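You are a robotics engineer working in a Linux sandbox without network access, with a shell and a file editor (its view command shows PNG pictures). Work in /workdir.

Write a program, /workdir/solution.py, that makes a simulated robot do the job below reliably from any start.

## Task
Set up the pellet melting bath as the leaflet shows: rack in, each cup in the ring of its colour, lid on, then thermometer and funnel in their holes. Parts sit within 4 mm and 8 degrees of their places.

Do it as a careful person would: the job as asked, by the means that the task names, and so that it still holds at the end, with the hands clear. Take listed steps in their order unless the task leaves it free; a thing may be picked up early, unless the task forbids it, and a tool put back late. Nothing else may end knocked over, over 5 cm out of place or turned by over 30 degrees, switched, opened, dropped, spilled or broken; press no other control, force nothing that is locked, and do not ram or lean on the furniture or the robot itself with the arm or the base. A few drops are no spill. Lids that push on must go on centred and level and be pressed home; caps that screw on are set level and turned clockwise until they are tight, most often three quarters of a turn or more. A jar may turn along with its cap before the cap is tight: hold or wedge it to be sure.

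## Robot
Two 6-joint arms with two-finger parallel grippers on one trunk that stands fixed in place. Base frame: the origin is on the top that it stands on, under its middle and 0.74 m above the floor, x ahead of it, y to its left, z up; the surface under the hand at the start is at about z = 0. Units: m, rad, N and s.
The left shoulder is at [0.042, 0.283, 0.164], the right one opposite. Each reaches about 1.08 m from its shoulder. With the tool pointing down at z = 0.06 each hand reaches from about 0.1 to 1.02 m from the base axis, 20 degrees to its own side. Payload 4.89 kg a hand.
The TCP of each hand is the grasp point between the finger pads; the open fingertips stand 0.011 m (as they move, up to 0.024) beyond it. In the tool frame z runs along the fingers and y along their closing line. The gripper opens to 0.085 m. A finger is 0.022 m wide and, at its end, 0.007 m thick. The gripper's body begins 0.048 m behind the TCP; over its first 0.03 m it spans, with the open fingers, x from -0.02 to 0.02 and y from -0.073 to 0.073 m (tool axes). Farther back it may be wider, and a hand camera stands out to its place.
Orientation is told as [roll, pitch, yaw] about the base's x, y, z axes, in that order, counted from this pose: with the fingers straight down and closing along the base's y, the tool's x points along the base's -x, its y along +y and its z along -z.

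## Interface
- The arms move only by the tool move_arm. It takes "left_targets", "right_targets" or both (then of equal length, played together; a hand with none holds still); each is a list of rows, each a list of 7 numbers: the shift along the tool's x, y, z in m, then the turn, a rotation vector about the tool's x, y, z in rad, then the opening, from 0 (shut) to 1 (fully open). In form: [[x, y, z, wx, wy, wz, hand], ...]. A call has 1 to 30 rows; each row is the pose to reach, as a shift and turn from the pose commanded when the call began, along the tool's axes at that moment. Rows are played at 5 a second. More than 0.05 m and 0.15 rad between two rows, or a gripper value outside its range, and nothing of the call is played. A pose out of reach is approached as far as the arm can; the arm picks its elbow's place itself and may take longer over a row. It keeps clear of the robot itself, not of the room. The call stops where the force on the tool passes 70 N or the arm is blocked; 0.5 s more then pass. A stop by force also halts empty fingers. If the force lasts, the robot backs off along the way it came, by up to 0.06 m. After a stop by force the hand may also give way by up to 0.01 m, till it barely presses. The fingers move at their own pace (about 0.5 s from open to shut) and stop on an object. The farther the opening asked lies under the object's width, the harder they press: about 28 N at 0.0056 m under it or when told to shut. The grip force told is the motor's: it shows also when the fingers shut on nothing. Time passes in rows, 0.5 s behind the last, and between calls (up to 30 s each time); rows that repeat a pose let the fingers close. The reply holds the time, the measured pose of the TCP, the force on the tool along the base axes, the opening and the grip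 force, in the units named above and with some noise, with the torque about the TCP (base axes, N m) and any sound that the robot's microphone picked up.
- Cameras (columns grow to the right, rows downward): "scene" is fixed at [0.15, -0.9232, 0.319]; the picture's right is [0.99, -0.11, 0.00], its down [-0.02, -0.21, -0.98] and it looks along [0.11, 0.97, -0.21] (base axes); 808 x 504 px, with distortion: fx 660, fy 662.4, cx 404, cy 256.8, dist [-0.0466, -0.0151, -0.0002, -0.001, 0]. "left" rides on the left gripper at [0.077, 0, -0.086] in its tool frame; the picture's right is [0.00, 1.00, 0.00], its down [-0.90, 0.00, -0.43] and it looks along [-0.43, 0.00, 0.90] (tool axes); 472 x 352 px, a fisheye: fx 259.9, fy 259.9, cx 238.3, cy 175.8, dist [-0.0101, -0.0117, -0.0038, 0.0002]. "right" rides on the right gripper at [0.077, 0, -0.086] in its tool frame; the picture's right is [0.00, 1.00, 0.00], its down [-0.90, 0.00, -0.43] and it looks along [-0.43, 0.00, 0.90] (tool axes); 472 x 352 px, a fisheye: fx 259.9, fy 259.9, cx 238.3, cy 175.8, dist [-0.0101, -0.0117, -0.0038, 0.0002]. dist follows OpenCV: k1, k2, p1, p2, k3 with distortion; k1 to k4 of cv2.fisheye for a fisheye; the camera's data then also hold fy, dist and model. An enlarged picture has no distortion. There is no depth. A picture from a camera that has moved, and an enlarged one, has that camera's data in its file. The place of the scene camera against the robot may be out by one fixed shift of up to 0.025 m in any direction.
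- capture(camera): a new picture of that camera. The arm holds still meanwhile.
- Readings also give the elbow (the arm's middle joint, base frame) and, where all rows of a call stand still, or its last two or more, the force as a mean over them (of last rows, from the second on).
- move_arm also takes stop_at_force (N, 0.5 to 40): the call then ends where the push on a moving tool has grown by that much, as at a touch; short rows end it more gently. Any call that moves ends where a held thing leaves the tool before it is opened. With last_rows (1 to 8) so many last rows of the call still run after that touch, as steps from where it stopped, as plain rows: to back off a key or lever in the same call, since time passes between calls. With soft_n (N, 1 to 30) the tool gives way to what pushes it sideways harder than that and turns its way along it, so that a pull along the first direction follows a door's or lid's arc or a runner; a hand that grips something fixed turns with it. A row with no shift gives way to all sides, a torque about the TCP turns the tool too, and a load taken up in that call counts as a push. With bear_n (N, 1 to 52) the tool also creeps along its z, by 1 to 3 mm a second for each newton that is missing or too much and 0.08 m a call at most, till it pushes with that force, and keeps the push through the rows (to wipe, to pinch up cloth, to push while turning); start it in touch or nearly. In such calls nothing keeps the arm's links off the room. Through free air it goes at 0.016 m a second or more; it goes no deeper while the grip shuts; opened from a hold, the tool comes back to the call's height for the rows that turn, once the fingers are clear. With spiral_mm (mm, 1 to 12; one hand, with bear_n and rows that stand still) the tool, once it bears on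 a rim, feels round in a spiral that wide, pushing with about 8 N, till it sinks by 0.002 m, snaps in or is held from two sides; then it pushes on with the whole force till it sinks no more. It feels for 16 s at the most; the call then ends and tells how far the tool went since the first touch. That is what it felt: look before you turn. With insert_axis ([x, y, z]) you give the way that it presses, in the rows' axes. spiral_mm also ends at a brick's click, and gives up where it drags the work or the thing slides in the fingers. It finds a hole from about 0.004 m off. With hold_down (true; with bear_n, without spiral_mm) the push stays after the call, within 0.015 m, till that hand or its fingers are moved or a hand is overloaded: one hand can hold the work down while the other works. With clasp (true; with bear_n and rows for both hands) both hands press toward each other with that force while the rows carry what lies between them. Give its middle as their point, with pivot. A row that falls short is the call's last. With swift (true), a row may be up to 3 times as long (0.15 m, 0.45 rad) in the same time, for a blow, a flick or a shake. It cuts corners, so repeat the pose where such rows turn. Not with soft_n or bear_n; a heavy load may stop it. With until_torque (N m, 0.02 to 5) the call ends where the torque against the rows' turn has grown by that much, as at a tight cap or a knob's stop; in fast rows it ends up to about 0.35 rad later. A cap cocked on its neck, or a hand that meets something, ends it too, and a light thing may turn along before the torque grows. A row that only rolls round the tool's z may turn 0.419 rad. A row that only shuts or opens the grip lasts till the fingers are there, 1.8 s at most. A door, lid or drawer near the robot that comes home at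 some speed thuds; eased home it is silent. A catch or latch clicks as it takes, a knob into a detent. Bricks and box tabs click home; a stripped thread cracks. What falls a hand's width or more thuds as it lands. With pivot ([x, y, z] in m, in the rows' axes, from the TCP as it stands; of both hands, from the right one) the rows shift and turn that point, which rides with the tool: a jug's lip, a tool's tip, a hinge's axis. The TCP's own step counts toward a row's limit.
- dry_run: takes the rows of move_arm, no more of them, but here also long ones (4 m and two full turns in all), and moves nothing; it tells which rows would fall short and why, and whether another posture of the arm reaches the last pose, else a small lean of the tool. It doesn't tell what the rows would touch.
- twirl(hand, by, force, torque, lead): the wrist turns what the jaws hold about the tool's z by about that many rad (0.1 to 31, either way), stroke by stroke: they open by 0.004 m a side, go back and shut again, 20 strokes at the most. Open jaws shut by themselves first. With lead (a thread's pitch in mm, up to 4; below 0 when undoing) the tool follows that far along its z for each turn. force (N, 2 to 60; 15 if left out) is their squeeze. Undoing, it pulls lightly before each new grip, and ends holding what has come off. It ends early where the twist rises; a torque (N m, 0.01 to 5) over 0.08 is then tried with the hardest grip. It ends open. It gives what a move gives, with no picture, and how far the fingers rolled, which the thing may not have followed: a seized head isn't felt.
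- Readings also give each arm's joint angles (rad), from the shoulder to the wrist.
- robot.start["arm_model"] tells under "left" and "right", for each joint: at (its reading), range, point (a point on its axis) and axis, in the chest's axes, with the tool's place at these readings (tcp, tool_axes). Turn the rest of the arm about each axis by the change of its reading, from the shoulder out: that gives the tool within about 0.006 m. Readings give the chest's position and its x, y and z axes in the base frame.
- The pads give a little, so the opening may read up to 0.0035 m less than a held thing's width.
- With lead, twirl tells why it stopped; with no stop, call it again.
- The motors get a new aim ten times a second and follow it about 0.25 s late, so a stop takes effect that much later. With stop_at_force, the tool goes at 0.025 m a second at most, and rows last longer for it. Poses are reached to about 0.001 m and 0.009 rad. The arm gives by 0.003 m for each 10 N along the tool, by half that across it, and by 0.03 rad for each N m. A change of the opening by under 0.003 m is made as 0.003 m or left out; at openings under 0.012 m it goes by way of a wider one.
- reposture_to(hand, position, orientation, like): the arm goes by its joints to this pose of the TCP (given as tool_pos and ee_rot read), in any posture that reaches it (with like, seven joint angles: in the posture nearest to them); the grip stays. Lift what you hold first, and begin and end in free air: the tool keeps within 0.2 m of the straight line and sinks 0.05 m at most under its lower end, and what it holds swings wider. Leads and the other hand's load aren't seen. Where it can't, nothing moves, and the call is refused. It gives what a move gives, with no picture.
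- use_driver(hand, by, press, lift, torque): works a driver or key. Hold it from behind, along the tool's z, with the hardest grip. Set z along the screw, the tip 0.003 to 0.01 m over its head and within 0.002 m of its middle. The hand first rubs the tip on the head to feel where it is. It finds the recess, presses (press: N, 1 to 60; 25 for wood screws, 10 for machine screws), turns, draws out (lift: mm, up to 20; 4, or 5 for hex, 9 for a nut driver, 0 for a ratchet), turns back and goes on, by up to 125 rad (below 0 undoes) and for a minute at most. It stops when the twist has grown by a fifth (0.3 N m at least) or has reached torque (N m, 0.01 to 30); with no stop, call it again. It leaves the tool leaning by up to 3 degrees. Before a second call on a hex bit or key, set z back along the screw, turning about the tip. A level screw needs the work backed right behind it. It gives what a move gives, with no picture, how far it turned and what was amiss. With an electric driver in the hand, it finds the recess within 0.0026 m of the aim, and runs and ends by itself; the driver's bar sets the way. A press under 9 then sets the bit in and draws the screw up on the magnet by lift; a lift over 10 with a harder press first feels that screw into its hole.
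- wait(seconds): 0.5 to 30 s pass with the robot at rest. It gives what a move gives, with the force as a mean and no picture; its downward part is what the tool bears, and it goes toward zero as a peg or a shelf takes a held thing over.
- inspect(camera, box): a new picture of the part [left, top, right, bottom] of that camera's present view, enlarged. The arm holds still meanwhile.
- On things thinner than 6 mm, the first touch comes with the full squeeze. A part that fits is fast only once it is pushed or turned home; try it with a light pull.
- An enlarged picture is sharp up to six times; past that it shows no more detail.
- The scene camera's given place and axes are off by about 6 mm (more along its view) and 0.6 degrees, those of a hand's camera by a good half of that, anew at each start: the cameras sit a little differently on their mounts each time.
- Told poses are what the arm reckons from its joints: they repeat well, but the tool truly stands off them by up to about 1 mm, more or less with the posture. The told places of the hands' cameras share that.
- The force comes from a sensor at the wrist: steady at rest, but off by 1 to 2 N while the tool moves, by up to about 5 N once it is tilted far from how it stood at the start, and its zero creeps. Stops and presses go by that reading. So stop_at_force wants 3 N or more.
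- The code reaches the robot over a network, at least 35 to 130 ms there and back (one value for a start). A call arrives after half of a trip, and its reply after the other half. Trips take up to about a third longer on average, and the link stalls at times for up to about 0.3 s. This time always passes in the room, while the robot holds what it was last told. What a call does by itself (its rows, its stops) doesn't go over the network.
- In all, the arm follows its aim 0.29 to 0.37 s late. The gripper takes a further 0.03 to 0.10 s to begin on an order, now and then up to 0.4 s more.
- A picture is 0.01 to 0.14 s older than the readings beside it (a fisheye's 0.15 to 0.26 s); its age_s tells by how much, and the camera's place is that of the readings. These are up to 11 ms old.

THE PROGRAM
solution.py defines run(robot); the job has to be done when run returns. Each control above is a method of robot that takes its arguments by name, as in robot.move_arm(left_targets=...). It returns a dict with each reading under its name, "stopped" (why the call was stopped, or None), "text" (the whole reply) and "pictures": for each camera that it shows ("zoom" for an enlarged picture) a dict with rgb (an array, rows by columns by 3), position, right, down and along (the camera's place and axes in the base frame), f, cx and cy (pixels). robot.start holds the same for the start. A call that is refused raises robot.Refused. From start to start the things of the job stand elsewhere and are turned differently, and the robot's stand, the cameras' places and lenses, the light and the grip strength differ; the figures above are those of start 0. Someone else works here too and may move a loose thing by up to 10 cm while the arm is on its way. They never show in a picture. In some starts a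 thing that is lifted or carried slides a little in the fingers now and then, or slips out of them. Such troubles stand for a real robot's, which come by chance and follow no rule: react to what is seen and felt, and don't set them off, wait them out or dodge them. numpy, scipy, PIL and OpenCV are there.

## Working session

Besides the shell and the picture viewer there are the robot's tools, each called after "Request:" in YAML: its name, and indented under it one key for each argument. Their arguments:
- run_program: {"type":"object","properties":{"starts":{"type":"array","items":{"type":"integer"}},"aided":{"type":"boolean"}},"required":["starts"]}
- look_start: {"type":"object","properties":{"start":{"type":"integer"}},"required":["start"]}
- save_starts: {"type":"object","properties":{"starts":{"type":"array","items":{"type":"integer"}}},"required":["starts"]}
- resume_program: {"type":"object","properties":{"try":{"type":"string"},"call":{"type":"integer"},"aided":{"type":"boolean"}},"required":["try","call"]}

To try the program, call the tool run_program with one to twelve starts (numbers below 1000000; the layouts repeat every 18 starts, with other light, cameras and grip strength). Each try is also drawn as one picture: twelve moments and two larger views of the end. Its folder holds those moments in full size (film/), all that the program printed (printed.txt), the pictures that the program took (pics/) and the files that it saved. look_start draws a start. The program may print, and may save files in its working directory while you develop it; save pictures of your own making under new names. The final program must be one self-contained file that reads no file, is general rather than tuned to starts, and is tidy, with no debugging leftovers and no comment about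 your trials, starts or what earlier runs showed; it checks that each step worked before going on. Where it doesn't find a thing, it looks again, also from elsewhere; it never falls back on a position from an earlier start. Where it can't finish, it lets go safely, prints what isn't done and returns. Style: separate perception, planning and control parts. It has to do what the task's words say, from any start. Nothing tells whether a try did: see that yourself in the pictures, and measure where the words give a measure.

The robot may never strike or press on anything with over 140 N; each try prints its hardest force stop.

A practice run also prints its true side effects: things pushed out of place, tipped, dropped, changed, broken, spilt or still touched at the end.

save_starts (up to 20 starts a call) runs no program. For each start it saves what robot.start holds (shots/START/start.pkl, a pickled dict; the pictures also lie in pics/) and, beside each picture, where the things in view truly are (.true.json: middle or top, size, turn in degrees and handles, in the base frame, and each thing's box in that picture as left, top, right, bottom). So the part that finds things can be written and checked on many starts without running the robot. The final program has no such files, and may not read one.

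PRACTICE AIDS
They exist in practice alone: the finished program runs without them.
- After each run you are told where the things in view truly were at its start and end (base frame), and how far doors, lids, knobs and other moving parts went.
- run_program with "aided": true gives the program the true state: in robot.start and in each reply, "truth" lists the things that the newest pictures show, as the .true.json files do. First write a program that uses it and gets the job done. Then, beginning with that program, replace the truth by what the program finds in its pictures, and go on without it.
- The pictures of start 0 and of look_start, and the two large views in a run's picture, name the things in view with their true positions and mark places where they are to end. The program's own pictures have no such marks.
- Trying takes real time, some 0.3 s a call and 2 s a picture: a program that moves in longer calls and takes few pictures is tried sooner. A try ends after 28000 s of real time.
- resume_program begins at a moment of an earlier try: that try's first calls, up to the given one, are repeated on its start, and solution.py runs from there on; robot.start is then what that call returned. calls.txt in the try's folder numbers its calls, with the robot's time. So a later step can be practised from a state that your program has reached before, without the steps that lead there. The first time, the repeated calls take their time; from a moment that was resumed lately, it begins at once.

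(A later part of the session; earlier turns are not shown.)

```bash
cd /workdir; cat > dev/tab.py <<'E'
import json,pickle,sys
for i in map(int,sys.argv[1:]):
    T={}
    for c in ['scene','left','right']:
        for t in json.load(open(f'shots/{i}/pics/000_{c}.true.json'))['things']: T[t['name']]=t
    s=f'{i}: '
    for n,k in [('melting bath','bath'),('bath lid','lid'),('cup rack','rack'),('dial thermometer','th'),('filling funnel','fu'),('bath leaflet','leaf'),('white pellet cup','W'),('brown pellet cup','Br'),('yellow pellet cup','Y'),('black pellet cup','K')]:
        if n in T:
            t=T[n]; c=t['centre']
            s+=f"{k}({c[0]*1000:.0f},{c[1]*1000:.0f},{c[2]*1000:.0f}"+(f" y{t['yaw']:.0f}" if len(k)>2 or k=='th' or t['tilt']>0 else '')+(f" t{t['tilt']}" if t['tilt'] else '')+") "
        else: s+=f'{k}(-) '
    print(s)
E
python3 dev/tab.py $(seq 0 17)
```

```text
0: bath(346,-105,33 y-90) lid(346,-350,42 y-90) rack(377,183,39 y81 t3) th(250,227,15 y4 t85) fu(238,100,68) leaf(587,-149,133 y-84) W(248,-119,39) Br(212,-30,39) Y(212,-411,39) K(205,-247,39) 
1: bath(346,-5,33 y-90) lid(371,-216,42 y-178) rack(395,240,43 y-105) th(207,317,15 y-180 t85) fu(238,200,68) leaf(601,53,133 y-90) W(226,-196,39) Br(217,66,39) Y(453,-18,30) K(229,-276,39) 
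2: bath(346,-105,33 y-90) lid(346,-350,42 y-90) rack(393,163,39 y94 t6) th(202,224,15 y170 t85) fu(238,100,68) leaf(599,-113,133 y-92) W(242,-428,39) Br(203,-176,39) Y(211,-254,39) K(452,-165,30) 
3: bath(-) lid(346,-350,42 y-90) rack(350,130,43 y-90) th(285,247,16 y-66 t73) fu(238,100,68) leaf(534,-91,133 y-91) W(233,-438,39) Br(206,-22,39) Y(211,-97,39) K(230,-305,39) 
4: bath(296,-105,33 y-90) lid(296,-350,42 y-90) rack(324,227,39 y-17 t6) th(188,195,62 y-90) fu(188,100,68) leaf(503,-203,133 y-92) W(175,-380,39) Br(159,3,39) Y(154,-251,39) K(173,-314,39) 
5: bath(346,-105,33 y-90) lid(346,-350,42 y-90) rack(378,182,39 y49 t3) th(208,229,15 y-166 t85) fu(238,100,68) leaf(616,-154,133 y-91) W(217,-400,39) Br(234,-92,39) Y(223,-253,39) K(235,-190,39) 
6: bath(346,-55,33 y-90) lid(346,-300,42 y-90) rack(350,180,43 y-90) th(286,311,15 y-59 t85) fu(238,150,68) leaf(545,-135,133 y-92) W(204,-376,39) Br(202,-2,39) Y(235,-215,39) K(224,-109,39) 
7: bath(346,-205,33 y-90) lid(346,-450,42 y-90) rack(379,19,43 y-54) th(200,137,15 y135 t85) fu(238,0,68) leaf(591,-210,133 y-90) W(215,-389,39) Br(215,-85,39) Y(219,-194,39) K(159,-279,19 y90 t90) 
8: bath(296,-55,33 y-90) lid(296,-300,42 y-90) rack(339,114,39 y0 t3) th(201,287,17 y32 t75) fu(188,150,68) leaf(560,-24,133 y-91) W(155,-337,39) Br(162,53,39) Y(190,-147,39) K(180,-78,39) 
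9: bath(346,-105,33 y-90) lid(346,-350,42 y-90) rack(376,181,43 y89) th(-) fu(238,100,68) leaf(603,-12,133 y-89) W(231,-440,39) Br(203,22,39) Y(207,-88,39) K(205,-193,39) 
10: bath(346,-105,33 y-90) lid(346,-350,42 y-90) rack(358,206,39 y-107 t3) th(205,171,47 y155 t15) fu(238,100,68) leaf(582,-99,133 y-93) W(235,-340,39) Br(237,-38,39) Y(235,-265,39) K(235,-160,39) 
11: bath(346,-5,33 y-90) lid(346,-250,42 y-90) rack(350,230,43 y-90) th(437,241,30 y151 t54) fu(238,200,68) leaf(556,-75,133 y-83) W(237,18,39) Br(246,139,39) Y(201,-81,39) K(206,-313,39) 
12: bath(346,-105,33 y-90) lid(346,-350,42 y-90) rack(394,92,39 y-172 t3) th(213,215,15 y-64 t85) fu(238,100,68) leaf(605,-90,133 y-90) W(201,-62,39) Br(219,1,39) Y(208,-316,39) K(458,-276,30) 
13: bath(346,-5,33 y-90) lid(398,-272,41 y105 t5) rack(393,285,39 y130 t6) th(203,288,47 y145 t15) fu(238,200,68) leaf(608,0,133 y-89) W(219,-265,39) Br(227,138,39) Y(265,-186,39) K(211,34,39) 
14: bath(346,-55,33 y-90) lid(346,-300,42 y-90) rack(384,170,43 y-46) th(212,290,16 y109 t73) fu(238,150,68) leaf(616,-53,133 y-91) W(205,-290,39) Br(457,3,30) Y(232,-391,39) K(232,-27,39) 
15: bath(346,-105,33 y-90) lid(346,-350,42 y-90) rack(356,244,39 y-106 t3) th(220,249,15 y84 t85) fu(238,100,68) leaf(571,-152,133 y-85) W(238,-418,39) Br(207,-97,39) Y(208,-345,39) K(219,-277,39) 
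16: bath(346,-105,33 y-90) lid(346,-350,42 y-90) rack(398,202,39 y158 t3) th(211,198,20 y-179 t79) fu(238,100,68) leaf(604,-123,133 y-90) W(205,-383,39) Br(455,-217,30) Y(235,-150,39) K(206,-74,39) 
17: bath(346,-105,33 y-90) lid(346,-350,42 y-90) rack(388,134,39 y-176 t3) th(324,229,15 y166 t85) fu(238,100,68) leaf(566,-178,133 y-99) W(235,-340,39) Br(278,33,39) Y(223,-248,39) K(222,-131,39) 
```

Request:
look_start:
  start: 14

```text
time_s: 0.0
left_tool_pos: [0.6236, 0.3791, 0.2932]
left_ee_rot: [-0.002, 0.0, 0.0]
left_contact_force: [0.0, 0.0, 0.0]
left_wrist_torque: [0.0, 0.0, 0.0]
left_gripper_width: 0.0851
left_grasp_force: 0.1
left_joint angles: [-0.168, 0.141, 0.0, 1.555, 1.696, 1.569, -0.168]
left_elbow: [0.1202, 0.423, 0.5849]
right_tool_pos: [0.5499, -0.1094, 0.3153]
right_ee_rot: [0.0, 0.0, 0.0]
right_contact_force: [0.0, 0.0, 0.0]
right_wrist_torque: [0.0, 0.0, 0.0]
right_gripper_width: 0.0851
right_grasp_force: 0.1
right_joint angles: [0.332, 0.173, 0.0, 1.463, 1.635, 1.571, 0.332]
right_elbow: [0.127, -0.3891, 0.5831]
chest position: [0.0001, -0.0, 0.164]
chest axes: [[1.0, 0.0, 0.0], [0.0, 1.0, 0.0], [0.0, 0.0, 1.0]]
pictures: runs/002_start14/pics/000_scene.png, runs/002_start14/pics/000_right.png, runs/002_start14/pics/000_left.png
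```

View /workdir/runs/002_start14/pics/000_scene.png

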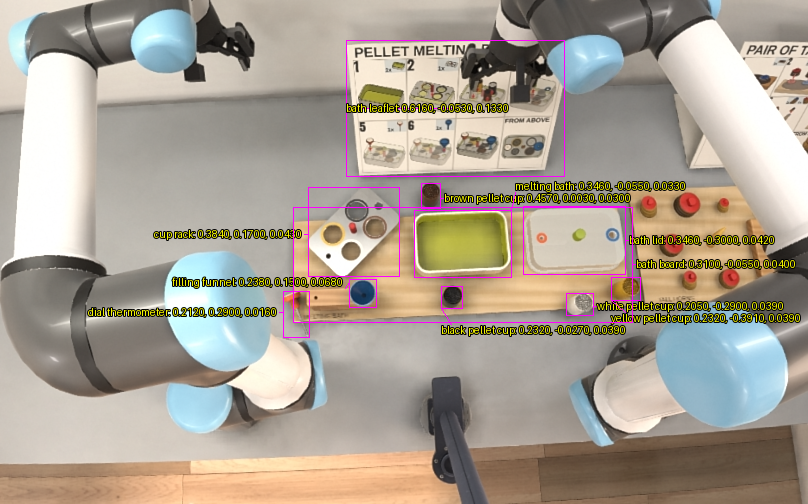

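Request:
save_starts:
  starts: [18,19,20,21,22,23,24,25,26,27,28,29,30,31,32,33,34,35]

```text
shots/18: start.pkl, pics/000_scene.true.json, pics/000_right.true.json, pics/000_left.true.json
shots/19: start.pkl, pics/000_scene.true.json, pics/000_right.true.json, pics/000_left.true.json
shots/20: start.pkl, pics/000_scene.true.json, pics/000_right.true.json, pics/000_left.true.json
shots/21: start.pkl, pics/000_scene.true.json, pics/000_right.true.json, pics/000_left.true.json
shots/22: start.pkl, pics/000_scene.true.json, pics/000_right.true.json, pics/000_left.true.json
shots/23: start.pkl, pics/000_scene.true.json, pics/000_right.true.json, pics/000_left.true.json
shots/24: start.pkl, pics/000_scene.true.json, pics/000_right.true.json, pics/000_left.true.json
shots/25: start.pkl, pics/000_scene.true.json, pics/000_right.true.json, pics/000_left.true.json
shots/26: start.pkl, pics/000_scene.true.json, pics/000_right.true.json, pics/000_left.true.json
shots/27: start.pkl, pics/000_scene.true.json, pics/000_right.true.json, pics/000_left.true.json
shots/28: start.pkl, pics/000_scene.true.json, pics/000_right.true.json, pics/000_left.true.json
shots/29: start.pkl, pics/000_scene.true.json, pics/000_right.true.json, pics/000_left.true.json
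shots/30: start.pkl, pics/000_scene.true.json, pics/000_right.true.json, pics/000_left.true.json
shots/31: start.pkl, pics/000_scene.true.json, pics/000_right.true.json, pics/000_left.true.json
shots/32: start.pkl, pics/000_scene.true.json, pics/000_right.true.json, pics/000_left.true.json
shots/33: start.pkl, pics/000_scene.true.json, pics/000_right.true.json, pics/000_left.true.json
shots/34: start.pkl, pics/000_scene.true.json, pics/000_right.true.json, pics/000_left.true.json
shots/35: start.pkl, pics/000_scene.true.json, pics/000_right.true.json, pics/000_left.true.json
```

```bash
cd /workdir; python3 dev/tab.py $(seq 18 35); python3 - <<'E'
import pickle
for i in range(36):
    d=pickle.load(open(f'shots/{i}/start.pkl','rb'))
    p=d['pictures']
    print(i,d['left_tool_pos'],d['right_tool_pos'],p['scene']['position'],p['scene']['f'],p['left']['f'],p['left']['cx'],p['left']['cy'],p['right']['f'],p['left']['model'],p['left']['rgb'].shape, d['arm_model']['left']['point'][0])
E
```

```text
18: bath(-) lid(346,-350,42 y-90) rack(377,183,39 y81 t3) th(250,227,15 y4 t85) fu(238,100,68) leaf(587,-149,133 y-83) W(248,-119,39) Br(212,-30,39) Y(212,-411,39) K(205,-247,39) 
19: bath(346,-5,33 y-90) lid(371,-216,42 y-178) rack(395,240,43 y-105) th(-) fu(238,200,68) leaf(601,53,133 y-90) W(226,-196,39) Br(217,66,39) Y(453,-18,30) K(229,-276,39) 
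20: bath(346,-105,33 y-90) lid(346,-350,42 y-90) rack(393,163,39 y94 t6) th(202,224,15 y170 t85) fu(238,100,68) leaf(599,-113,133 y-92) W(242,-428,39) Br(203,-176,39) Y(211,-254,39) K(452,-165,30) 
21: bath(346,-105,33 y-90) lid(346,-350,42 y-90) rack(350,130,43 y-90) th(285,247,16 y-66 t73) fu(238,100,68) leaf(534,-91,133 y-91) W(233,-438,39) Br(206,-22,39) Y(211,-97,39) K(230,-305,39) 
22: bath(296,-105,33 y-90) lid(296,-350,42 y-90) rack(324,227,39 y-17 t6) th(188,195,62 y-90) fu(188,100,68) leaf(503,-203,133 y-92) W(175,-380,39) Br(159,3,39) Y(154,-251,39) K(173,-314,39) 
23: bath(346,-105,33 y-90) lid(346,-350,42 y-90) rack(378,182,39 y49 t3) th(208,229,15 y-166 t85) fu(238,100,68) leaf(616,-154,133 y-91) W(217,-400,39) Br(234,-92,39) Y(223,-253,39) K(235,-190,39) 
24: bath(346,-55,33 y-90) lid(346,-300,42 y-90) rack(350,180,43 y-90) th(286,312,15 y-59 t85) fu(238,150,68) leaf(545,-135,133 y-92) W(204,-376,39) Br(202,-2,39) Y(235,-215,39) K(224,-109,39) 
25: bath(346,-205,33 y-90) lid(346,-450,42 y-90) rack(379,19,43 y-54) th(199,137,15 y135 t85) fu(238,0,68) leaf(591,-210,133 y-90) W(215,-389,39) Br(215,-85,39) Y(219,-194,39) K(159,-279,19 y90 t90) 
26: bath(296,-55,33 y-90) lid(296,-300,42 y-90) rack(339,114,39 y0 t3) th(201,287,17 y32 t75) fu(188,150,68) leaf(560,-24,133 y-91) W(155,-337,39) Br(162,53,39) Y(190,-147,39) K(180,-78,39) 
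27: bath(346,-105,33 y-90) lid(346,-350,42 y-90) rack(376,181,43 y89) th(169,293,11 y169 t79) fu(238,100,68) leaf(603,-12,133 y-89) W(231,-440,39) Br(203,22,39) Y(207,-88,39) K(205,-193,39) 
28: bath(346,-105,33 y-90) lid(346,-350,42 y-90) rack(358,206,39 y-107 t3) th(205,171,47 y155 t15) fu(238,100,68) leaf(580,-100,133 y-93) W(235,-340,39) Br(237,-38,39) Y(235,-265,39) K(235,-160,39) 
29: bath(346,-5,33 y-90) lid(346,-250,42 y-90) rack(350,230,43 y-90) th(437,241,30 y151 t54) fu(238,200,68) leaf(556,-75,133 y-83) W(237,18,39) Br(246,139,39) Y(201,-81,39) K(206,-313,39) 
30: bath(346,-105,33 y-90) lid(346,-350,42 y-90) rack(394,92,39 y-172 t3) th(213,215,15 y-64 t85) fu(238,100,68) leaf(605,-90,133 y-90) W(201,-62,39) Br(219,1,39) Y(208,-316,39) K(458,-276,30) 
31: bath(346,-5,33 y-90) lid(398,-272,41 y105 t5) rack(393,285,39 y130 t6) th(203,288,47 y145 t15) fu(238,200,68) leaf(608,0,133 y-89) W(219,-265,39) Br(227,138,39) Y(265,-186,39) K(211,34,39) 
32: bath(346,-55,33 y-90) lid(346,-300,42 y-90) rack(384,170,43 y-46) th(212,290,16 y109 t73) fu(238,150,68) leaf(616,-53,133 y-91) W(205,-290,39) Br(457,3,30) Y(232,-391,39) K(232,-27,39) 
33: bath(346,-105,33 y-90) lid(346,-350,42 y-90) rack(356,244,39 y-106 t3) th(220,249,15 y84 t85) fu(238,100,68) leaf(571,-152,133 y-85) W(238,-418,39) Br(207,-97,39) Y(208,-345,39) K(219,-277,39) 
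34: bath(346,-105,33 y-90) lid(346,-350,42 y-90) rack(398,202,39 y158 t3) th(211,198,20 y-179 t79) fu(238,100,68) leaf(604,-123,133 y-90) W(205,-383,39) Br(455,-217,30) Y(235,-150,39) K(206,-74,39) 
35: bath(346,-105,33 y-90) lid(346,-350,42 y-90) rack(388,134,39 y-176 t3) th(324,229,15 y166 t85) fu(238,100,68) leaf(566,-177,133 y-99) W(235,-340,39) Br(278,33,39) Y(223,-248,39) K(222,-131,39) 
0 [0.5144, 0.2242, 0.3232] [0.5211, -0.2081, 0.3462] [ 0.15   -0.9232  0.319 ] 660.0 259.9 238.3 175.8 259.9 fisheye (352, 472, 3) [0.06, 0.42, 0.0]
1 [0.4394, 0.3482, 0.3596] [0.5588, -0.0509, 0.2817] [0.0667 0.1918 1.0187] 560.2 259.9 238.3 175.8 259.9 fisheye (352, 472, 3) [0.06, 0.42, 0.0]
2 [0.5334, 0.1741, 0.3013] [0.5623, -0.226, 0.2758] [ 0.043  -0.8778  0.5424] 630.5 259.9 238.3 175.8 259.9 fisheye (352, 472, 3) [0.06, 0.42, 0.0]
3 [0.6085, 0.1782, 0.2858] [0.5912, -0.3354, 0.3272] [0.0349 0.6828 0.5   ] 596.5 259.9 238.3 175.8 259.9 fisheye (352, 472, 3) [0.06, 0.42, 0.0]
4 [0.5545, 0.245, 0.3025] [0.5319, -0.1782, 0.299] [-0.0149  0.0236  1.0478] 497.4 259.9 238.3 175.8 259.9 fisheye (352, 472, 3) [0.06, 0.42, 0.0]
5 [0.6759, 0.3175, 0.2669] [0.5181, -0.2147, 0.2667] [-0.0587 -0.8706  0.5552] 660.0 259.9 238.3 175.8 259.9 fisheye (352, 472, 3) [0.06, 0.42, 0.0]
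6 [0.557, 0.3952, 0.3243] [0.5565, -0.0719, 0.346] [-0.7314  1.191   0.8619] 660.0 259.9 238.3 175.8 259.9 fisheye (352, 472, 3) [0.06, 0.42, 0.0]
7 [0.5608, 0.0222, 0.2668] [0.4504, -0.3334, 0.2656] [ 0.0423 -1.0027  0.3272] 660.0 259.9 238.3 175.8 259.9 fisheye (352, 472, 3) [0.06, 0.42, 0.0]
8 [0.5333, 0.4237, 0.2973] [0.5465, -0.1271, 0.3039] [-0.0864 -0.0155  0.8152] 438.5 259.9 238.3 175.8 259.9 fisheye (352, 472, 3) [0.06, 0.42, 0.0]
9 [0.6568, 0.3567, 0.2907] [0.6395, -0.2021, 0.2714] [ 0.0122 -0.9135  0.5322] 641.5 259.9 238.3 175.8 259.9 fisheye (352, 472, 3) [0.06, 0.42, 0.0]
10 [0.6007, 0.2996, 0.293] [0.548, -0.2313, 0.3009] [-0.0057  0.0982  1.0623] 519.3 259.9 238.3 175.8 259.9 fisheye (352, 472, 3) [0.06, 0.42, 0.0]
11 [0.5376, 0.345, 0.2929] [0.5334, -0.1726, 0.277] [ 0.1456 -0.8242  0.5103] 614.7 259.9 238.3 175.8 259.9 fisheye (352, 472, 3) [0.06, 0.42, 0.0]
12 [0.641, 0.1983, 0.2828] [0.5999, -0.288, 0.2881] [0.0394 0.6976 0.5241] 578.9 259.9 238.3 175.8 259.9 fisheye (352, 472, 3) [0.06, 0.42, 0.0]
13 [0.5161, 0.5365, 0.3165] [0.5611, 0.0124, 0.3087] [ 0.043  -0.8008  0.5395] 660.0 259.9 238.3 175.8 259.9 fisheye (352, 472, 3) [0.06, 0.42, 0.0]
14 [0.6236, 0.3791, 0.2932] [0.5499, -0.1094, 0.3153] [0.0655 0.0818 1.0965] 514.0 259.9 238.3 175.8 259.9 fisheye (352, 472, 3) [0.06, 0.42, 0.0]
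15 [0.5117, 0.2302, 0.3118] [0.5016, -0.2511, 0.3222] [ 0.0541 -0.8951  0.3676] 660.0 259.9 238.3 175.8 259.9 fisheye (352, 472, 3) [0.06, 0.42, 0.0]
16 [0.6259, 0.2862, 0.3046] [0.5174, -0.2171, 0.3299] [-0.02    0.0105  1.0669] 480.9 259.9 238.3 175.8 259.9 fisheye (352, 472, 3) [0.06, 0.42, 0.0]
17 [0.4976, 0.2595, 0.3388] [0.5328, -0.1738, 0.2613] [-0.0134 -0.8326  0.4622] 660.0 259.9 238.3 175.8 259.9 fisheye (352, 472, 3) [0.06, 0.42, 0.0]
18 [0.6517, 0.2815, 0.2891] [0.6542, -0.3146, 0.2923] [ 0.1244 -0.9576  0.4668] 654.7 259.9 238.3 175.8 259.9 fisheye (352, 472, 3) [0.06, 0.42, 0.0]
19 [0.6183, 0.4654, 0.3077] [0.5461, -0.1289, 0.3613] [-0.0622  0.1138  1.0614] 514.4 259.9 238.3 175.8 259.9 fisheye (352, 472, 3) [0.06, 0.42, 0.0]
20 [0.6423, 0.2178, 0.278] [0.4905, -0.2722, 0.3431] [ 0.0724 -0.0086  1.0772] 481.4 259.9 238.3 175.8 259.9 fisheye (352, 472, 3) [0.06, 0.42, 0.0]
21 [0.5127, 0.2281, 0.2594] [0.5183, -0.2161, 0.2625] [ 0.0195 -0.0654  1.0188] 563.7 259.9 238.3 175.8 259.9 fisheye (352, 472, 3) [0.06, 0.42, 0.0]
22 [0.5877, 0.1984, 0.2973] [0.5795, -0.1999, 0.297] [-0.0353  0.0155  1.0167] 463.0 259.9 238.3 175.8 259.9 fisheye (352, 472, 3) [0.06, 0.42, 0.0]
23 [0.6458, 0.325, 0.2852] [0.5267, -0.1935, 0.3597] [-0.0686 -0.8625  0.5578] 660.0 259.9 238.3 175.8 259.9 fisheye (352, 472, 3) [0.06, 0.42, 0.0]
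24 [0.4847, 0.417, 0.3198] [0.558, -0.0578, 0.2806] [0.015  0.2792 1.0262] 594.9 259.9 238.3 175.8 259.9 fisheye (352, 472, 3) [0.06, 0.42, 0.0]
25 [0.5608, 0.0214, 0.3224] [0.4805, -0.4011, 0.3332] [ 0.0664 -0.9511  0.5252] 660.0 259.9 238.3 175.8 259.9 fisheye (352, 472, 3) [0.06, 0.42, 0.0]
26 [0.5716, 0.4862, 0.3237] [0.5582, -0.062, 0.3552] [-0.0052  0.0968  1.1496] 519.8 259.9 238.3 175.8 259.9 fisheye (352, 472, 3) [0.06, 0.42, 0.0]
27 [0.5377, 0.3142, 0.2816] [0.5894, -0.1593, 0.3004] [0.0354 0.1843 1.0119] 550.1 259.9 238.3 175.8 259.9 fisheye (352, 472, 3) [0.06, 0.42, 0.0]
28 [0.5149, 0.2227, 0.3445] [0.6295, -0.304, 0.2794] [ 0.0085 -0.8224  0.4906] 643.2 259.9 238.3 175.8 259.9 fisheye (352, 472, 3) [0.06, 0.42, 0.0]
29 [0.5279, 0.3591, 0.2724] [0.5351, -0.1681, 0.3421] [ 0.0502 -0.8409  0.3456] 660.0 259.9 238.3 175.8 259.9 fisheye (352, 472, 3) [0.06, 0.42, 0.0]
30 [0.5408, 0.1501, 0.3607] [0.5199, -0.3132, 0.3568] [0.0571 0.699  0.4404] 613.5 259.9 238.3 175.8 259.9 fisheye (352, 472, 3) [0.06, 0.42, 0.0]
31 [0.2941, 0.3739, 0.2685] [0.3846, 0.0558, 0.3649] [ 0.0924 -0.8441  0.5003] 660.0 259.9 238.3 175.8 259.9 fisheye (352, 472, 3) [0.06, 0.42, 0.0]
32 [0.4869, 0.4168, 0.3447] [0.5559, -0.0744, 0.2946] [ 0.0771 -0.8297  0.5093] 574.0 259.9 238.3 175.8 259.9 fisheye (352, 472, 3) [0.06, 0.42, 0.0]
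33 [0.5778, 0.195, 0.3627] [0.5673, -0.2139, 0.2865] [ 0.1918 -0.9003  0.352 ] 645.5 259.9 238.3 175.8 259.9 fisheye (352, 472, 3) [0.06, 0.42, 0.0]
34 [0.6065, 0.2332, 0.2831] [0.5026, -0.2495, 0.2907] [ 0.0726 -0.7417  0.7414] 660.0 259.9 238.3 175.8 259.9 fisheye (352, 472, 3) [0.06, 0.42, 0.0]
35 [0.5839, 0.323, 0.2545] [0.5485, -0.1182, 0.2839] [-0.0846 -0.0209  0.8176] 460.2 259.9 238.3 175.8 259.9 fisheye (352, 472, 3) [0.06, 0.42, 0.0]
```

```bash
cd /workdir; cat > dev/base.py <<'E'
import numpy as np, cv2, pickle
from scipy.spatial.transform import Rotation as Rot
R0 = np.diag([-1.0, 1.0, -1.0])
def rot_of(rpy): return Rot.from_euler('xyz', rpy).as_matrix() @ R0
def rpy_of(R): return Rot.from_matrix(R @ R0).as_euler('xyz')
def down(yaw=0, pitch=0, roll=0): return rot_of(np.radians([roll, pitch, yaw]))
class Bot:
    def __init__(s, robot):
        s.r = robot; s.last = robot.start; s.grip = {'left': 1.0, 'right': 1.0}; s.n = 0
    def pose(s, h):
        return np.array(s.last[h + '_tool_pos']), rot_of(s.last[h + '_ee_rot'])
    def rows(s, h, p, R, g, step=0.04, ang=0.13):
        p0, Ra = s.pose(h)
        d = Ra.T @ (np.array(p) - p0); w = Rot.from_matrix(Ra.T @ R).as_rotvec()
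        n = int(max(1, np.ceil(np.linalg.norm(d) / step), np.ceil(np.linalg.norm(w) / ang)))
        return [list(d * k / n) + list(w * k / n) + [g] for k in range(1, n + 1)]
    def go(s, h, p, R=None, g=None, step=0.04, ang=0.13, hold=0, **kw):
        if R is None: R = s.pose(h)[1]
        if g is not None: s.grip[h] = g
        while True:
            rows = s.rows(h, p, R, s.grip[h], step, ang)
            rows += [rows[-1]] * hold
            s.last = s.r.move_arm(**{h + '_targets': [[float(x) for x in r] for r in rows[:30]]}, **kw)
            if len(rows) <= 30 or s.last['stopped']: break
        if s.last['stopped']: print('STOP', s.last['stopped'])
        return s.last
    def save(s, name, rep, key):
        pic = dict(rep['pictures'][key]); 
        pic['reads'] = {k: v for k, v in rep.items() if k not in ('pictures', 'text', 'arm_model')}
        pickle.dump(pic, open(name + '.pkl', 'wb'))
        return pic
    def cap(s, cam, name):
        return s.save(name, s.r.capture(camera=cam), cam)
    def zoom(s, cam, box, name):
        return s.save(name, s.r.inspect(camera=cam, box=box), 'zoom')
E
cat dev/base.py > solution.py; cat >> solution.py <<'E'
def run(robot):
    b = Bot(robot)
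    r = b.go('right', [0.42, -0.15, 0.33], down(0, -20))
    print(r['text']); print(r.keys(), r['pictures'].keys())
    b.cap('right', 'leaf')
    b.zoom('right', [100, 50, 372, 250], 'leafz')
    r = b.go('right', [0.32, -0.12, 0.25], down(0, 25))
    b.cap('right', 'bath')
    r = robot.inspect(camera='right', box=[136, 76, 336, 276]); print(r['text'])
    print({k: (v if k != 'rgb' else v.shape) for k, v in r['pictures']['zoom'].items()})
    r = b.go('right', [0.32, -0.33, 0.25], down(0, 25))
    b.cap('right', 'lid')
    b.zoom('right', [100, 50, 372, 250], 'lidz')
    r = b.go('left', [0.32, 0.2, 0.25], down(0, 25))
    b.cap('left', 'rack')
    b.zoom('left', [100, 50, 372, 250], 'rackz')
    print(r['text'])
E
```

```text
(no output)
```

Request:
run_program:
  starts: [4]
  aided: true

```text
start 4: the program ran to its end; ended at 9 s after 12 calls; force stops 0; side effects: none; picture: runs/004_start4/film.png
truly, at the start (base frame, m): cup rack middle [0.324, 0.227, 0.039], turned -17.0 degrees; white pellet cup middle [0.175, -0.38, 0.039], turned 31.0 degrees; brown pellet cup middle [0.159, 0.003, 0.039], turned 89.0 degrees; yellow pellet cup middle [0.154, -0.251, 0.039], turned 16.0 degrees; black pellet cup middle [0.173, -0.314, 0.039], turned 44.0 degrees; bath lid middle [0.296, -0.35, 0.042], turned -90.0 degrees; dial thermometer middle [0.188, 0.195, 0.062], turned -90.0 degrees; filling funnel middle [0.188, 0.1, 0.068], turned -90.0 degrees; bath leaflet middle [0.503, -0.203, 0.133], turned -92.0 degrees; melting bath middle [0.296, -0.105, 0.033], turned -90.0 degrees; bath board middle [0.26, -0.105, 0.04], turned -90.0 degrees
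truly, at the end (base frame, m): cup rack middle [0.324, 0.227, 0.039], turned -17.0 degrees; white pellet cup middle [0.175, -0.38, 0.039], turned 31.0 degrees; brown pellet cup middle [0.159, 0.003, 0.039], turned 89.0 degrees; yellow pellet cup middle [0.154, -0.251, 0.039], turned 16.0 degrees; black pellet cup middle [0.173, -0.314, 0.039], turned 44.0 degrees; bath lid middle [0.296, -0.35, 0.042], turned -90.0 degrees; dial thermometer middle [0.188, 0.195, 0.062], turned -90.0 degrees; filling funnel middle [0.188, 0.1, 0.068], turned -90.0 degrees; bath leaflet middle [0.503, -0.203, 0.133], turned -92.0 degrees; red-jointed horn segment middle [0.363, -0.531, 0.026], turned -109.0 degrees; melting bath middle [0.296, -0.105, 0.033], turned -90.0 degrees; red-jointed horn segment middle [0.274, -0.569, 0.027], turned -62.0 degrees; bath board middle [0.26, -0.105, 0.04], turned -90.0 degrees; red-jointed horn segment middle [0.195, -0.596, 0.026], turned -104.0 degrees; red-jointed horn segment middle [0.365, -0.62, 0.027], turned -81.0 degrees; red-jointed horn tip middle [0.283, -0.667, 0.036], turned -125.0 degrees
time_s: 1.3
left_tool_pos: [0.5545, 0.2449, 0.3024]
left_ee_rot: [0.0, 0.0, 0.0]
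left_contact_force: [0.3, 0.0, 0.0]
left_wrist_torque: [0.01, 0.04, -0.01]
left_gripper_width: 0.0853
left_grasp_force: 0.0
left_joint angles: [0.082, 0.042, 0.0, 1.642, 1.684, 1.571, 0.082]
left_elbow: [0.0771, 0.412, 0.589]
right_tool_pos: [0.4197, -0.15, 0.3304]
right_ee_rot: [0.002, -0.354, 0.0]
right_contact_force: [-1.1, 0.2, 0.5]
right_wrist_torque: [-0.01, -0.14, -0.03]
right_gripper_width: 0.0853
right_grasp_force: 0.1
right_joint angles: [0.419, -0.291, 0.0, 1.981, 2.014, 1.71, 0.396]
right_elbow: [-0.055, -0.463, 0.5711]
right joints allow a turn about the tool's z of: [2.618, -3.316]
chest position: [-0.0001, -0.0001, 0.1639]
chest axes: [[1.0, -0.0001, 0.0], [0.0001, 1.0, 0.0], [0.0, 0.0, 1.0]]
dict_keys(['stopped', 'text', 'time_s', 'left_tool_pos', 'left_ee_rot', 'left_contact_force', 'left_wrist_torque', 'left_gripper_width', 'left_grasp_force', 'left_joint angles', 'left_elbow', 'right_tool_pos', 'right_ee_rot', 'right_contact_force', 'right_wrist_torque', 'right_gripper_width', 'right_grasp_force', 'right_joint angles', 'right_elbow', "right joints allow a turn about the tool's z of", 'chest position', 'chest axes', 'truth', 'pictures']) dict_keys([])
2.11 times; it has an f, cx and cy of its own
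{'position': array([ 0.2866, -0.1208,  0.3601]), 'right': array([-1.4e-03,  1.0e+00, -8.0e-04]), 'down': array([1.    , 0.0014, 0.005 ]), 'along': array([ 5.e-03, -7.e-04, -1.e+00]), 'f': 547.3, 'cx': 241.8, 'cy': 235.4, 'age_s': 0.208, 'rgb': (472, 472, 3)}
time_s: 8.4
left_tool_pos: [0.319, 0.1999, 0.2498]
left_ee_rot: [0.0, 0.435, -0.002]
left_contact_force: [1.2, -0.8, -0.4]
left_wrist_torque: [0.16, 0.15, -0.07]
left_gripper_width: 0.0853
left_grasp_force: 0.0
left_joint angles: [0.225, -0.18, 0.0, 1.934, 1.33, 1.477, 0.204]
left_elbow: [-0.0149, 0.4301, 0.5819]
right_tool_pos: [0.3194, -0.3309, 0.2499]
right_ee_rot: [0.0, 0.442, -0.002]
right_contact_force: [-0.9, -0.3, -1.2]
right_wrist_torque: [0.04, -0.01, -0.01]
right_gripper_width: 0.0853
right_grasp_force: 0.0
right_joint angles: [-0.126, -0.311, 0.0, 2.028, 1.279, 1.623, -0.112]
right_elbow: [-0.0679, -0.3971, 0.569]
left joints allow a turn about the tool's z of: [3.142, -2.793]
chest position: [-0.0001, -0.0001, 0.1639]
chest axes: [[1.0, 0.0, 0.0], [0.0, 1.0, 0.0], [0.0, 0.0, 1.0]]
```

```bash
cd /workdir; ls -R runs/004_start4 | head -60; cat runs/004_start4/calls.txt | cut -c1-200
```

```text
runs/004_start4:
bath.pkl
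calls.txt
film
film.png
leaf.pkl
leafz.pkl
lid.pkl
lidz.pkl
pics
printed.txt
rack.pkl
rackz.pkl
solution.py

runs/004_start4/film:
00_0s.png
01_0s.png
02_0s.png
03_6s.png
04_6s.png
05_6s.png
06_6s.png
07_6s.png
08_6s.png
09_9s.png
10_9s.png
11_9s.png

runs/004_start4/pics:
000_left.json
000_left.png
000_right.json
000_right.png
000_scene.json
000_scene.png
002_right.json
002_right.png
003_zoom.json
003_zoom.png
005_right.json
005_right.png
006_zoom.json
006_zoom.png
009_right.json
009_right.png
010_zoom.json
010_zoom.png
012_left.json
012_left.png
013_zoom.json
013_zoom.png
1 1.3 s move_arm
2 1.4 s capture
3 1.6 s inspect
4 3.8 s move_arm
5 3.9 s capture
6 4.1 s inspect
7 6.0 s move_arm
8 6.2 s capture
9 6.3 s inspect
10 8.4 s move_arm
11 8.6 s capture
12 8.7 s inspect
```

View /workdir/runs/004_start4/film.png

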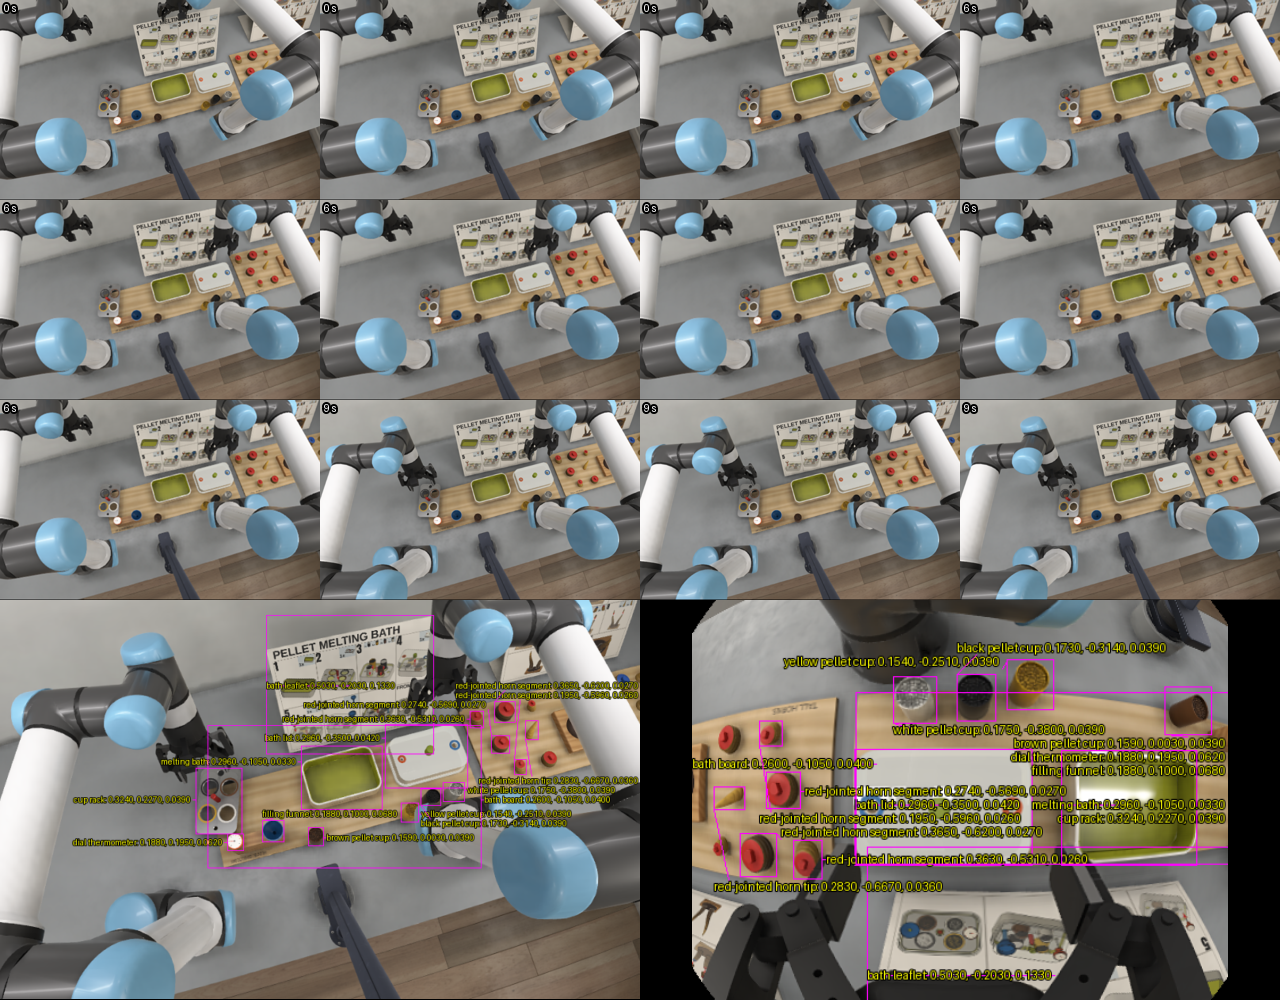

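```bash
cd /workdir; cat > dev/mont.py <<'E'
import sys, cv2, numpy as np
def montage(ims, cols, out=None, h=None):
    if h: ims=[cv2.resize(i,(int(i.shape[1]*h/i.shape[0]),h),interpolation=cv2.INTER_AREA if h<i.shape[0] else cv2.INTER_CUBIC) for i in ims]
    H=max(i.shape[0] for i in ims); W=max(i.shape[1] for i in ims)
    rows=(len(ims)+cols-1)//cols
    M=np.zeros((rows*H,cols*W,3),np.uint8)
    for k,i in enumerate(ims):
        if i.ndim==2: i=cv2.cvtColor(i,cv2.COLOR_GRAY2BGR)
        M[k//cols*H:k//cols*H+i.shape[0],k%cols*W:k%cols*W+i.shape[1]]=i
    if out: cv2.imwrite(out,M)
    return M
if __name__=='__main__':
    montage([cv2.imread(f) for f in sys.argv[4:]],int(sys.argv[2]),sys.argv[1],int(sys.argv[3]))
E
cd runs/004_start4/pics; python3 ../../../dev/mont.py /workdir/dev/m.png 3 0 002_right.png 003_zoom.png 005_right.png 006_zoom.png 009_right.png 010_zoom.png 012_left.png 013_zoom.png
```

```text
(no output)
```

View /workdir/dev/m.png

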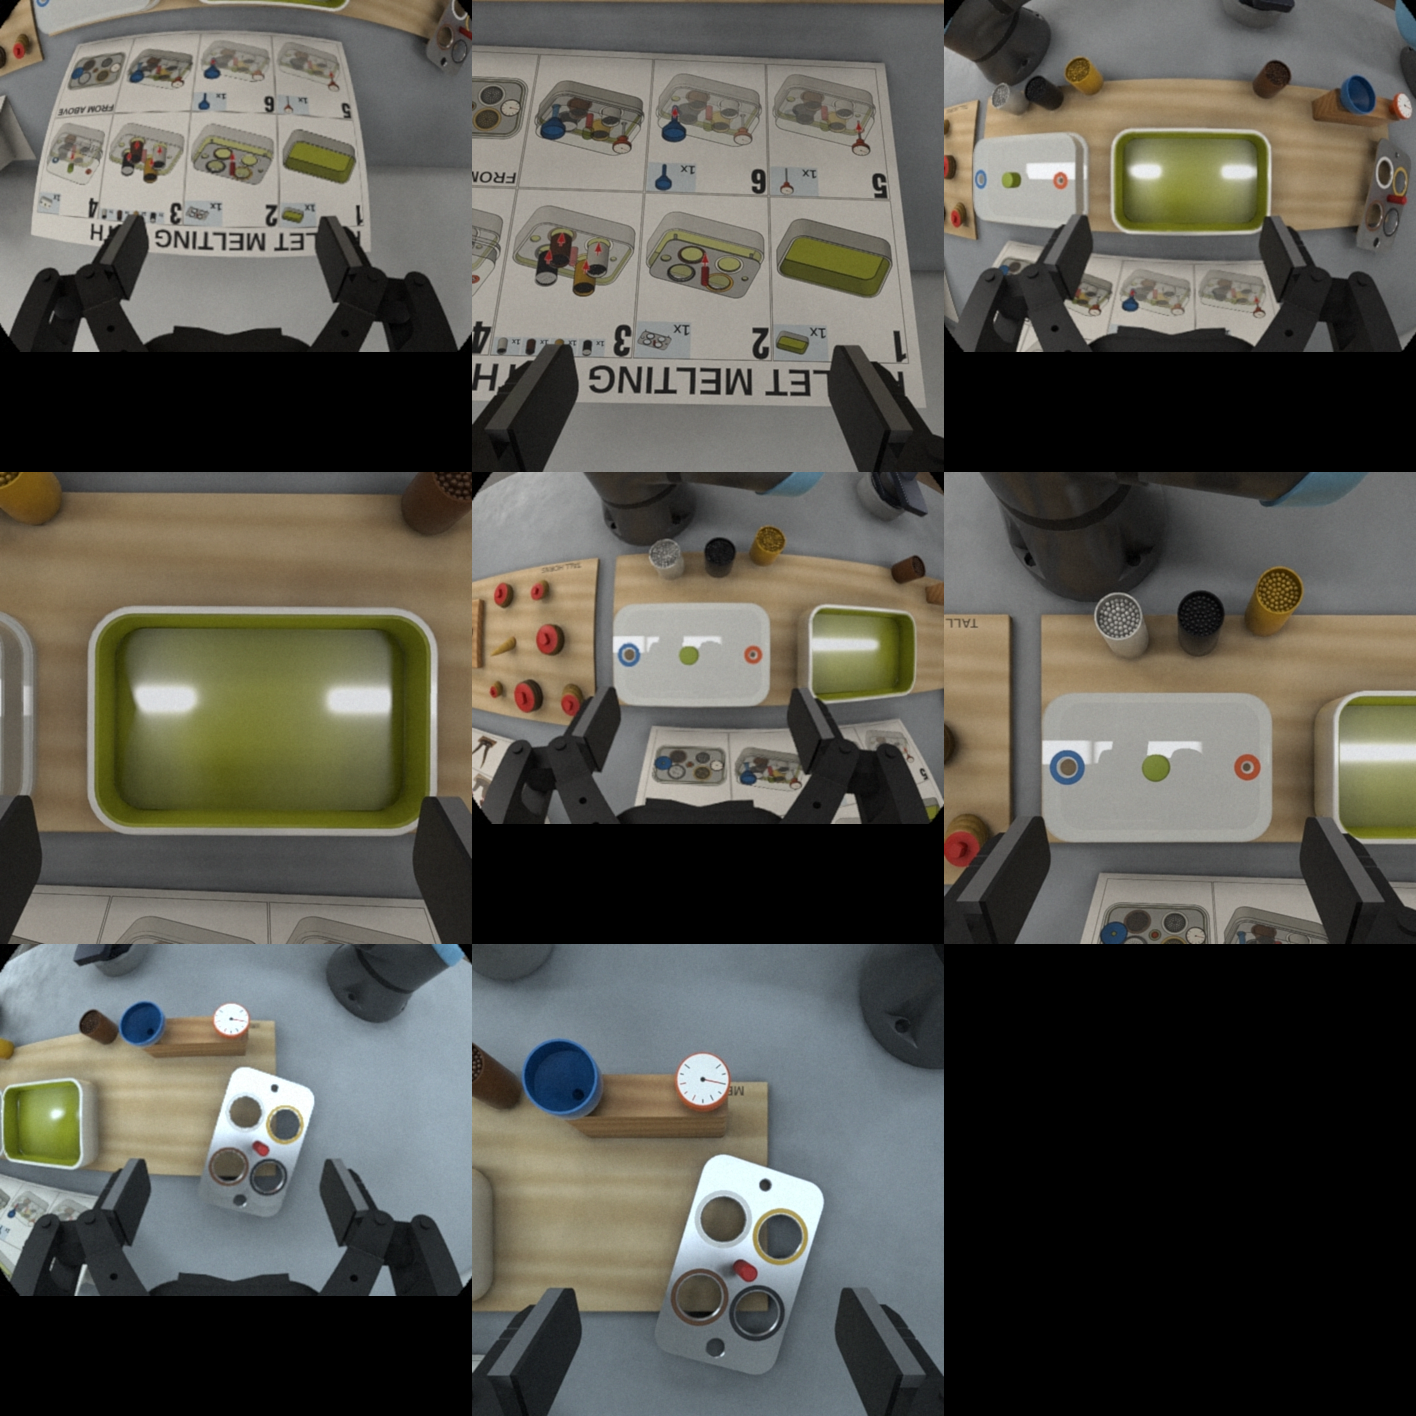

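```bash
cd /workdir; cat >> dev/base.py <<'E'
    def project(s, cam, P):
        pic = s.campic[cam]
        d = np.array(P, float) - pic['position']
        x, y, z = d @ pic['right'], d @ pic['down'], d @ pic['along']
        r = np.hypot(x, y); th = np.arctan2(r, z); k = pic['dist']
        td = th * (1 + k[0]*th**2 + k[1]*th**4 + k[2]*th**6 + k[3]*th**8)
        return pic['cx'] + pic['f'] * td * x / r, pic['cy'] + pic['f'] * td * y / r, np.linalg.norm(d)
    def shot(s, cam, name):
        if not hasattr(s, 'campic'): s.campic = {}
        s.campic[cam] = s.cap(cam, name)
    def zoomat(s, cam, P, size, name):
        u, v, d = s.project(cam, P)
        h = max(size / d * 260 / 2, 39)
        u = min(max(u, h), 472 - h); v = min(max(v, h), 352 - h)
        return s.zoom(cam, [int(u - h), int(v - h), int(u + h), int(v + h)], name)
E
cat dev/base.py > solution.py; cat >> solution.py <<'E'
def run(robot):
    b = Bot(robot)
    r = b.go('right', [0.40, -0.22, 0.29], down(0, 0))
    b.shot('right', 'leaf')
    for i, y in enumerate([-0.05, -0.15, -0.25, -0.35]):
        b.zoomat('right', [0.435, y, 0.06], 0.12, f'lo{i}')
    for i, y in enumerate([-0.05, -0.15, -0.25, -0.35]):
        b.zoomat('right', [0.49, y, 0.17], 0.12, f'hi{i}')
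    b.go('right', [0.35, -0.3, 0.35], down(0, 0))
    # side views
    b.go('left', [0.45, 0.3, 0.3], down(0, 0))
    b.go('left', [0.42, 0.40, 0.25], down(-120, 0))
    b.go('left', [0.40, 0.36, 0.12], down(-120, -35))
    b.shot('left', 'side')
    b.zoomat('left', [0.324, 0.227, 0.039], 0.2, 'rackside')
    b.zoomat('left', [0.188, 0.195, 0.08], 0.1, 'thside')
    b.zoomat('left', [0.188, 0.1, 0.08], 0.1, 'fuside')
    b.zoomat('left', [0.296, -0.105, 0.04], 0.2, 'bathside')
E
```

```text
(no output)
```

Request:
run_program:
  starts: [4]

```text
start 4: the program ran to its end; ended at 12 s after 19 calls; force stops 0; side effects: none; picture: runs/005_start4/film.png
truly, at the start (base frame, m): cup rack middle [0.324, 0.227, 0.039], turned -17.0 degrees; white pellet cup middle [0.175, -0.38, 0.039], turned 31.0 degrees; brown pellet cup middle [0.159, 0.003, 0.039], turned 89.0 degrees; yellow pellet cup middle [0.154, -0.251, 0.039], turned 16.0 degrees; black pellet cup middle [0.173, -0.314, 0.039], turned 44.0 degrees; bath lid middle [0.296, -0.35, 0.042], turned -90.0 degrees; dial thermometer middle [0.188, 0.195, 0.062], turned -90.0 degrees; filling funnel middle [0.188, 0.1, 0.068], turned -90.0 degrees; bath leaflet middle [0.503, -0.203, 0.133], turned -92.0 degrees; melting bath middle [0.296, -0.105, 0.033], turned -90.0 degrees; bath board middle [0.26, -0.105, 0.04], turned -90.0 degrees
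truly, at the end (base frame, m): cup rack middle [0.324, 0.227, 0.039], turned -17.0 degrees; white pellet cup middle [0.175, -0.38, 0.039], turned 31.0 degrees; brown pellet cup middle [0.159, 0.003, 0.039], turned 89.0 degrees; yellow pellet cup middle [0.154, -0.251, 0.039], turned 16.0 degrees; black pellet cup middle [0.173, -0.314, 0.039], turned 44.0 degrees; bath lid middle [0.296, -0.35, 0.042], turned -90.0 degrees; dial thermometer middle [0.188, 0.195, 0.062], turned -90.0 degrees; filling funnel middle [0.188, 0.1, 0.068], turned -90.0 degrees; bath leaflet middle [0.503, -0.203, 0.133], turned -92.0 degrees; melting bath middle [0.296, -0.105, 0.033], turned -90.0 degrees; red-jointed horn segment middle [0.363, -0.531, 0.026], turned -109.0 degrees; bath board middle [0.26, -0.105, 0.04], turned -90.0 degrees; red-jointed horn segment middle [0.274, -0.569, 0.027], turned -62.0 degrees
```

```bash
cd /workdir; cat > dev/pk.py <<'E'
import sys,pickle,cv2,numpy as np
sys.path.insert(0,'/workdir/dev')
from mont import montage
def load(f): return pickle.load(open(f if f.endswith('.pkl') else f+'.pkl','rb'))
def bgr(p): return np.ascontiguousarray(p['rgb'][:,:,::-1])
if __name__=='__main__':
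    d=sys.argv[1]; cols=int(sys.argv[2]); rot=int(sys.argv[3])
    ims=[bgr(load(d+'/'+n)) for n in sys.argv[4:]]
    if rot: ims=[np.ascontiguousarray(i[::-1,::-1]) for i in ims]
    montage(ims,cols,'/workdir/dev/m.png')
E
python3 dev/pk.py runs/005_start4 4 1 hi0 hi1 hi2 hi3 lo0 lo1 lo2 lo3 rackside thside fuside bathside
```

```text
(no output)
```

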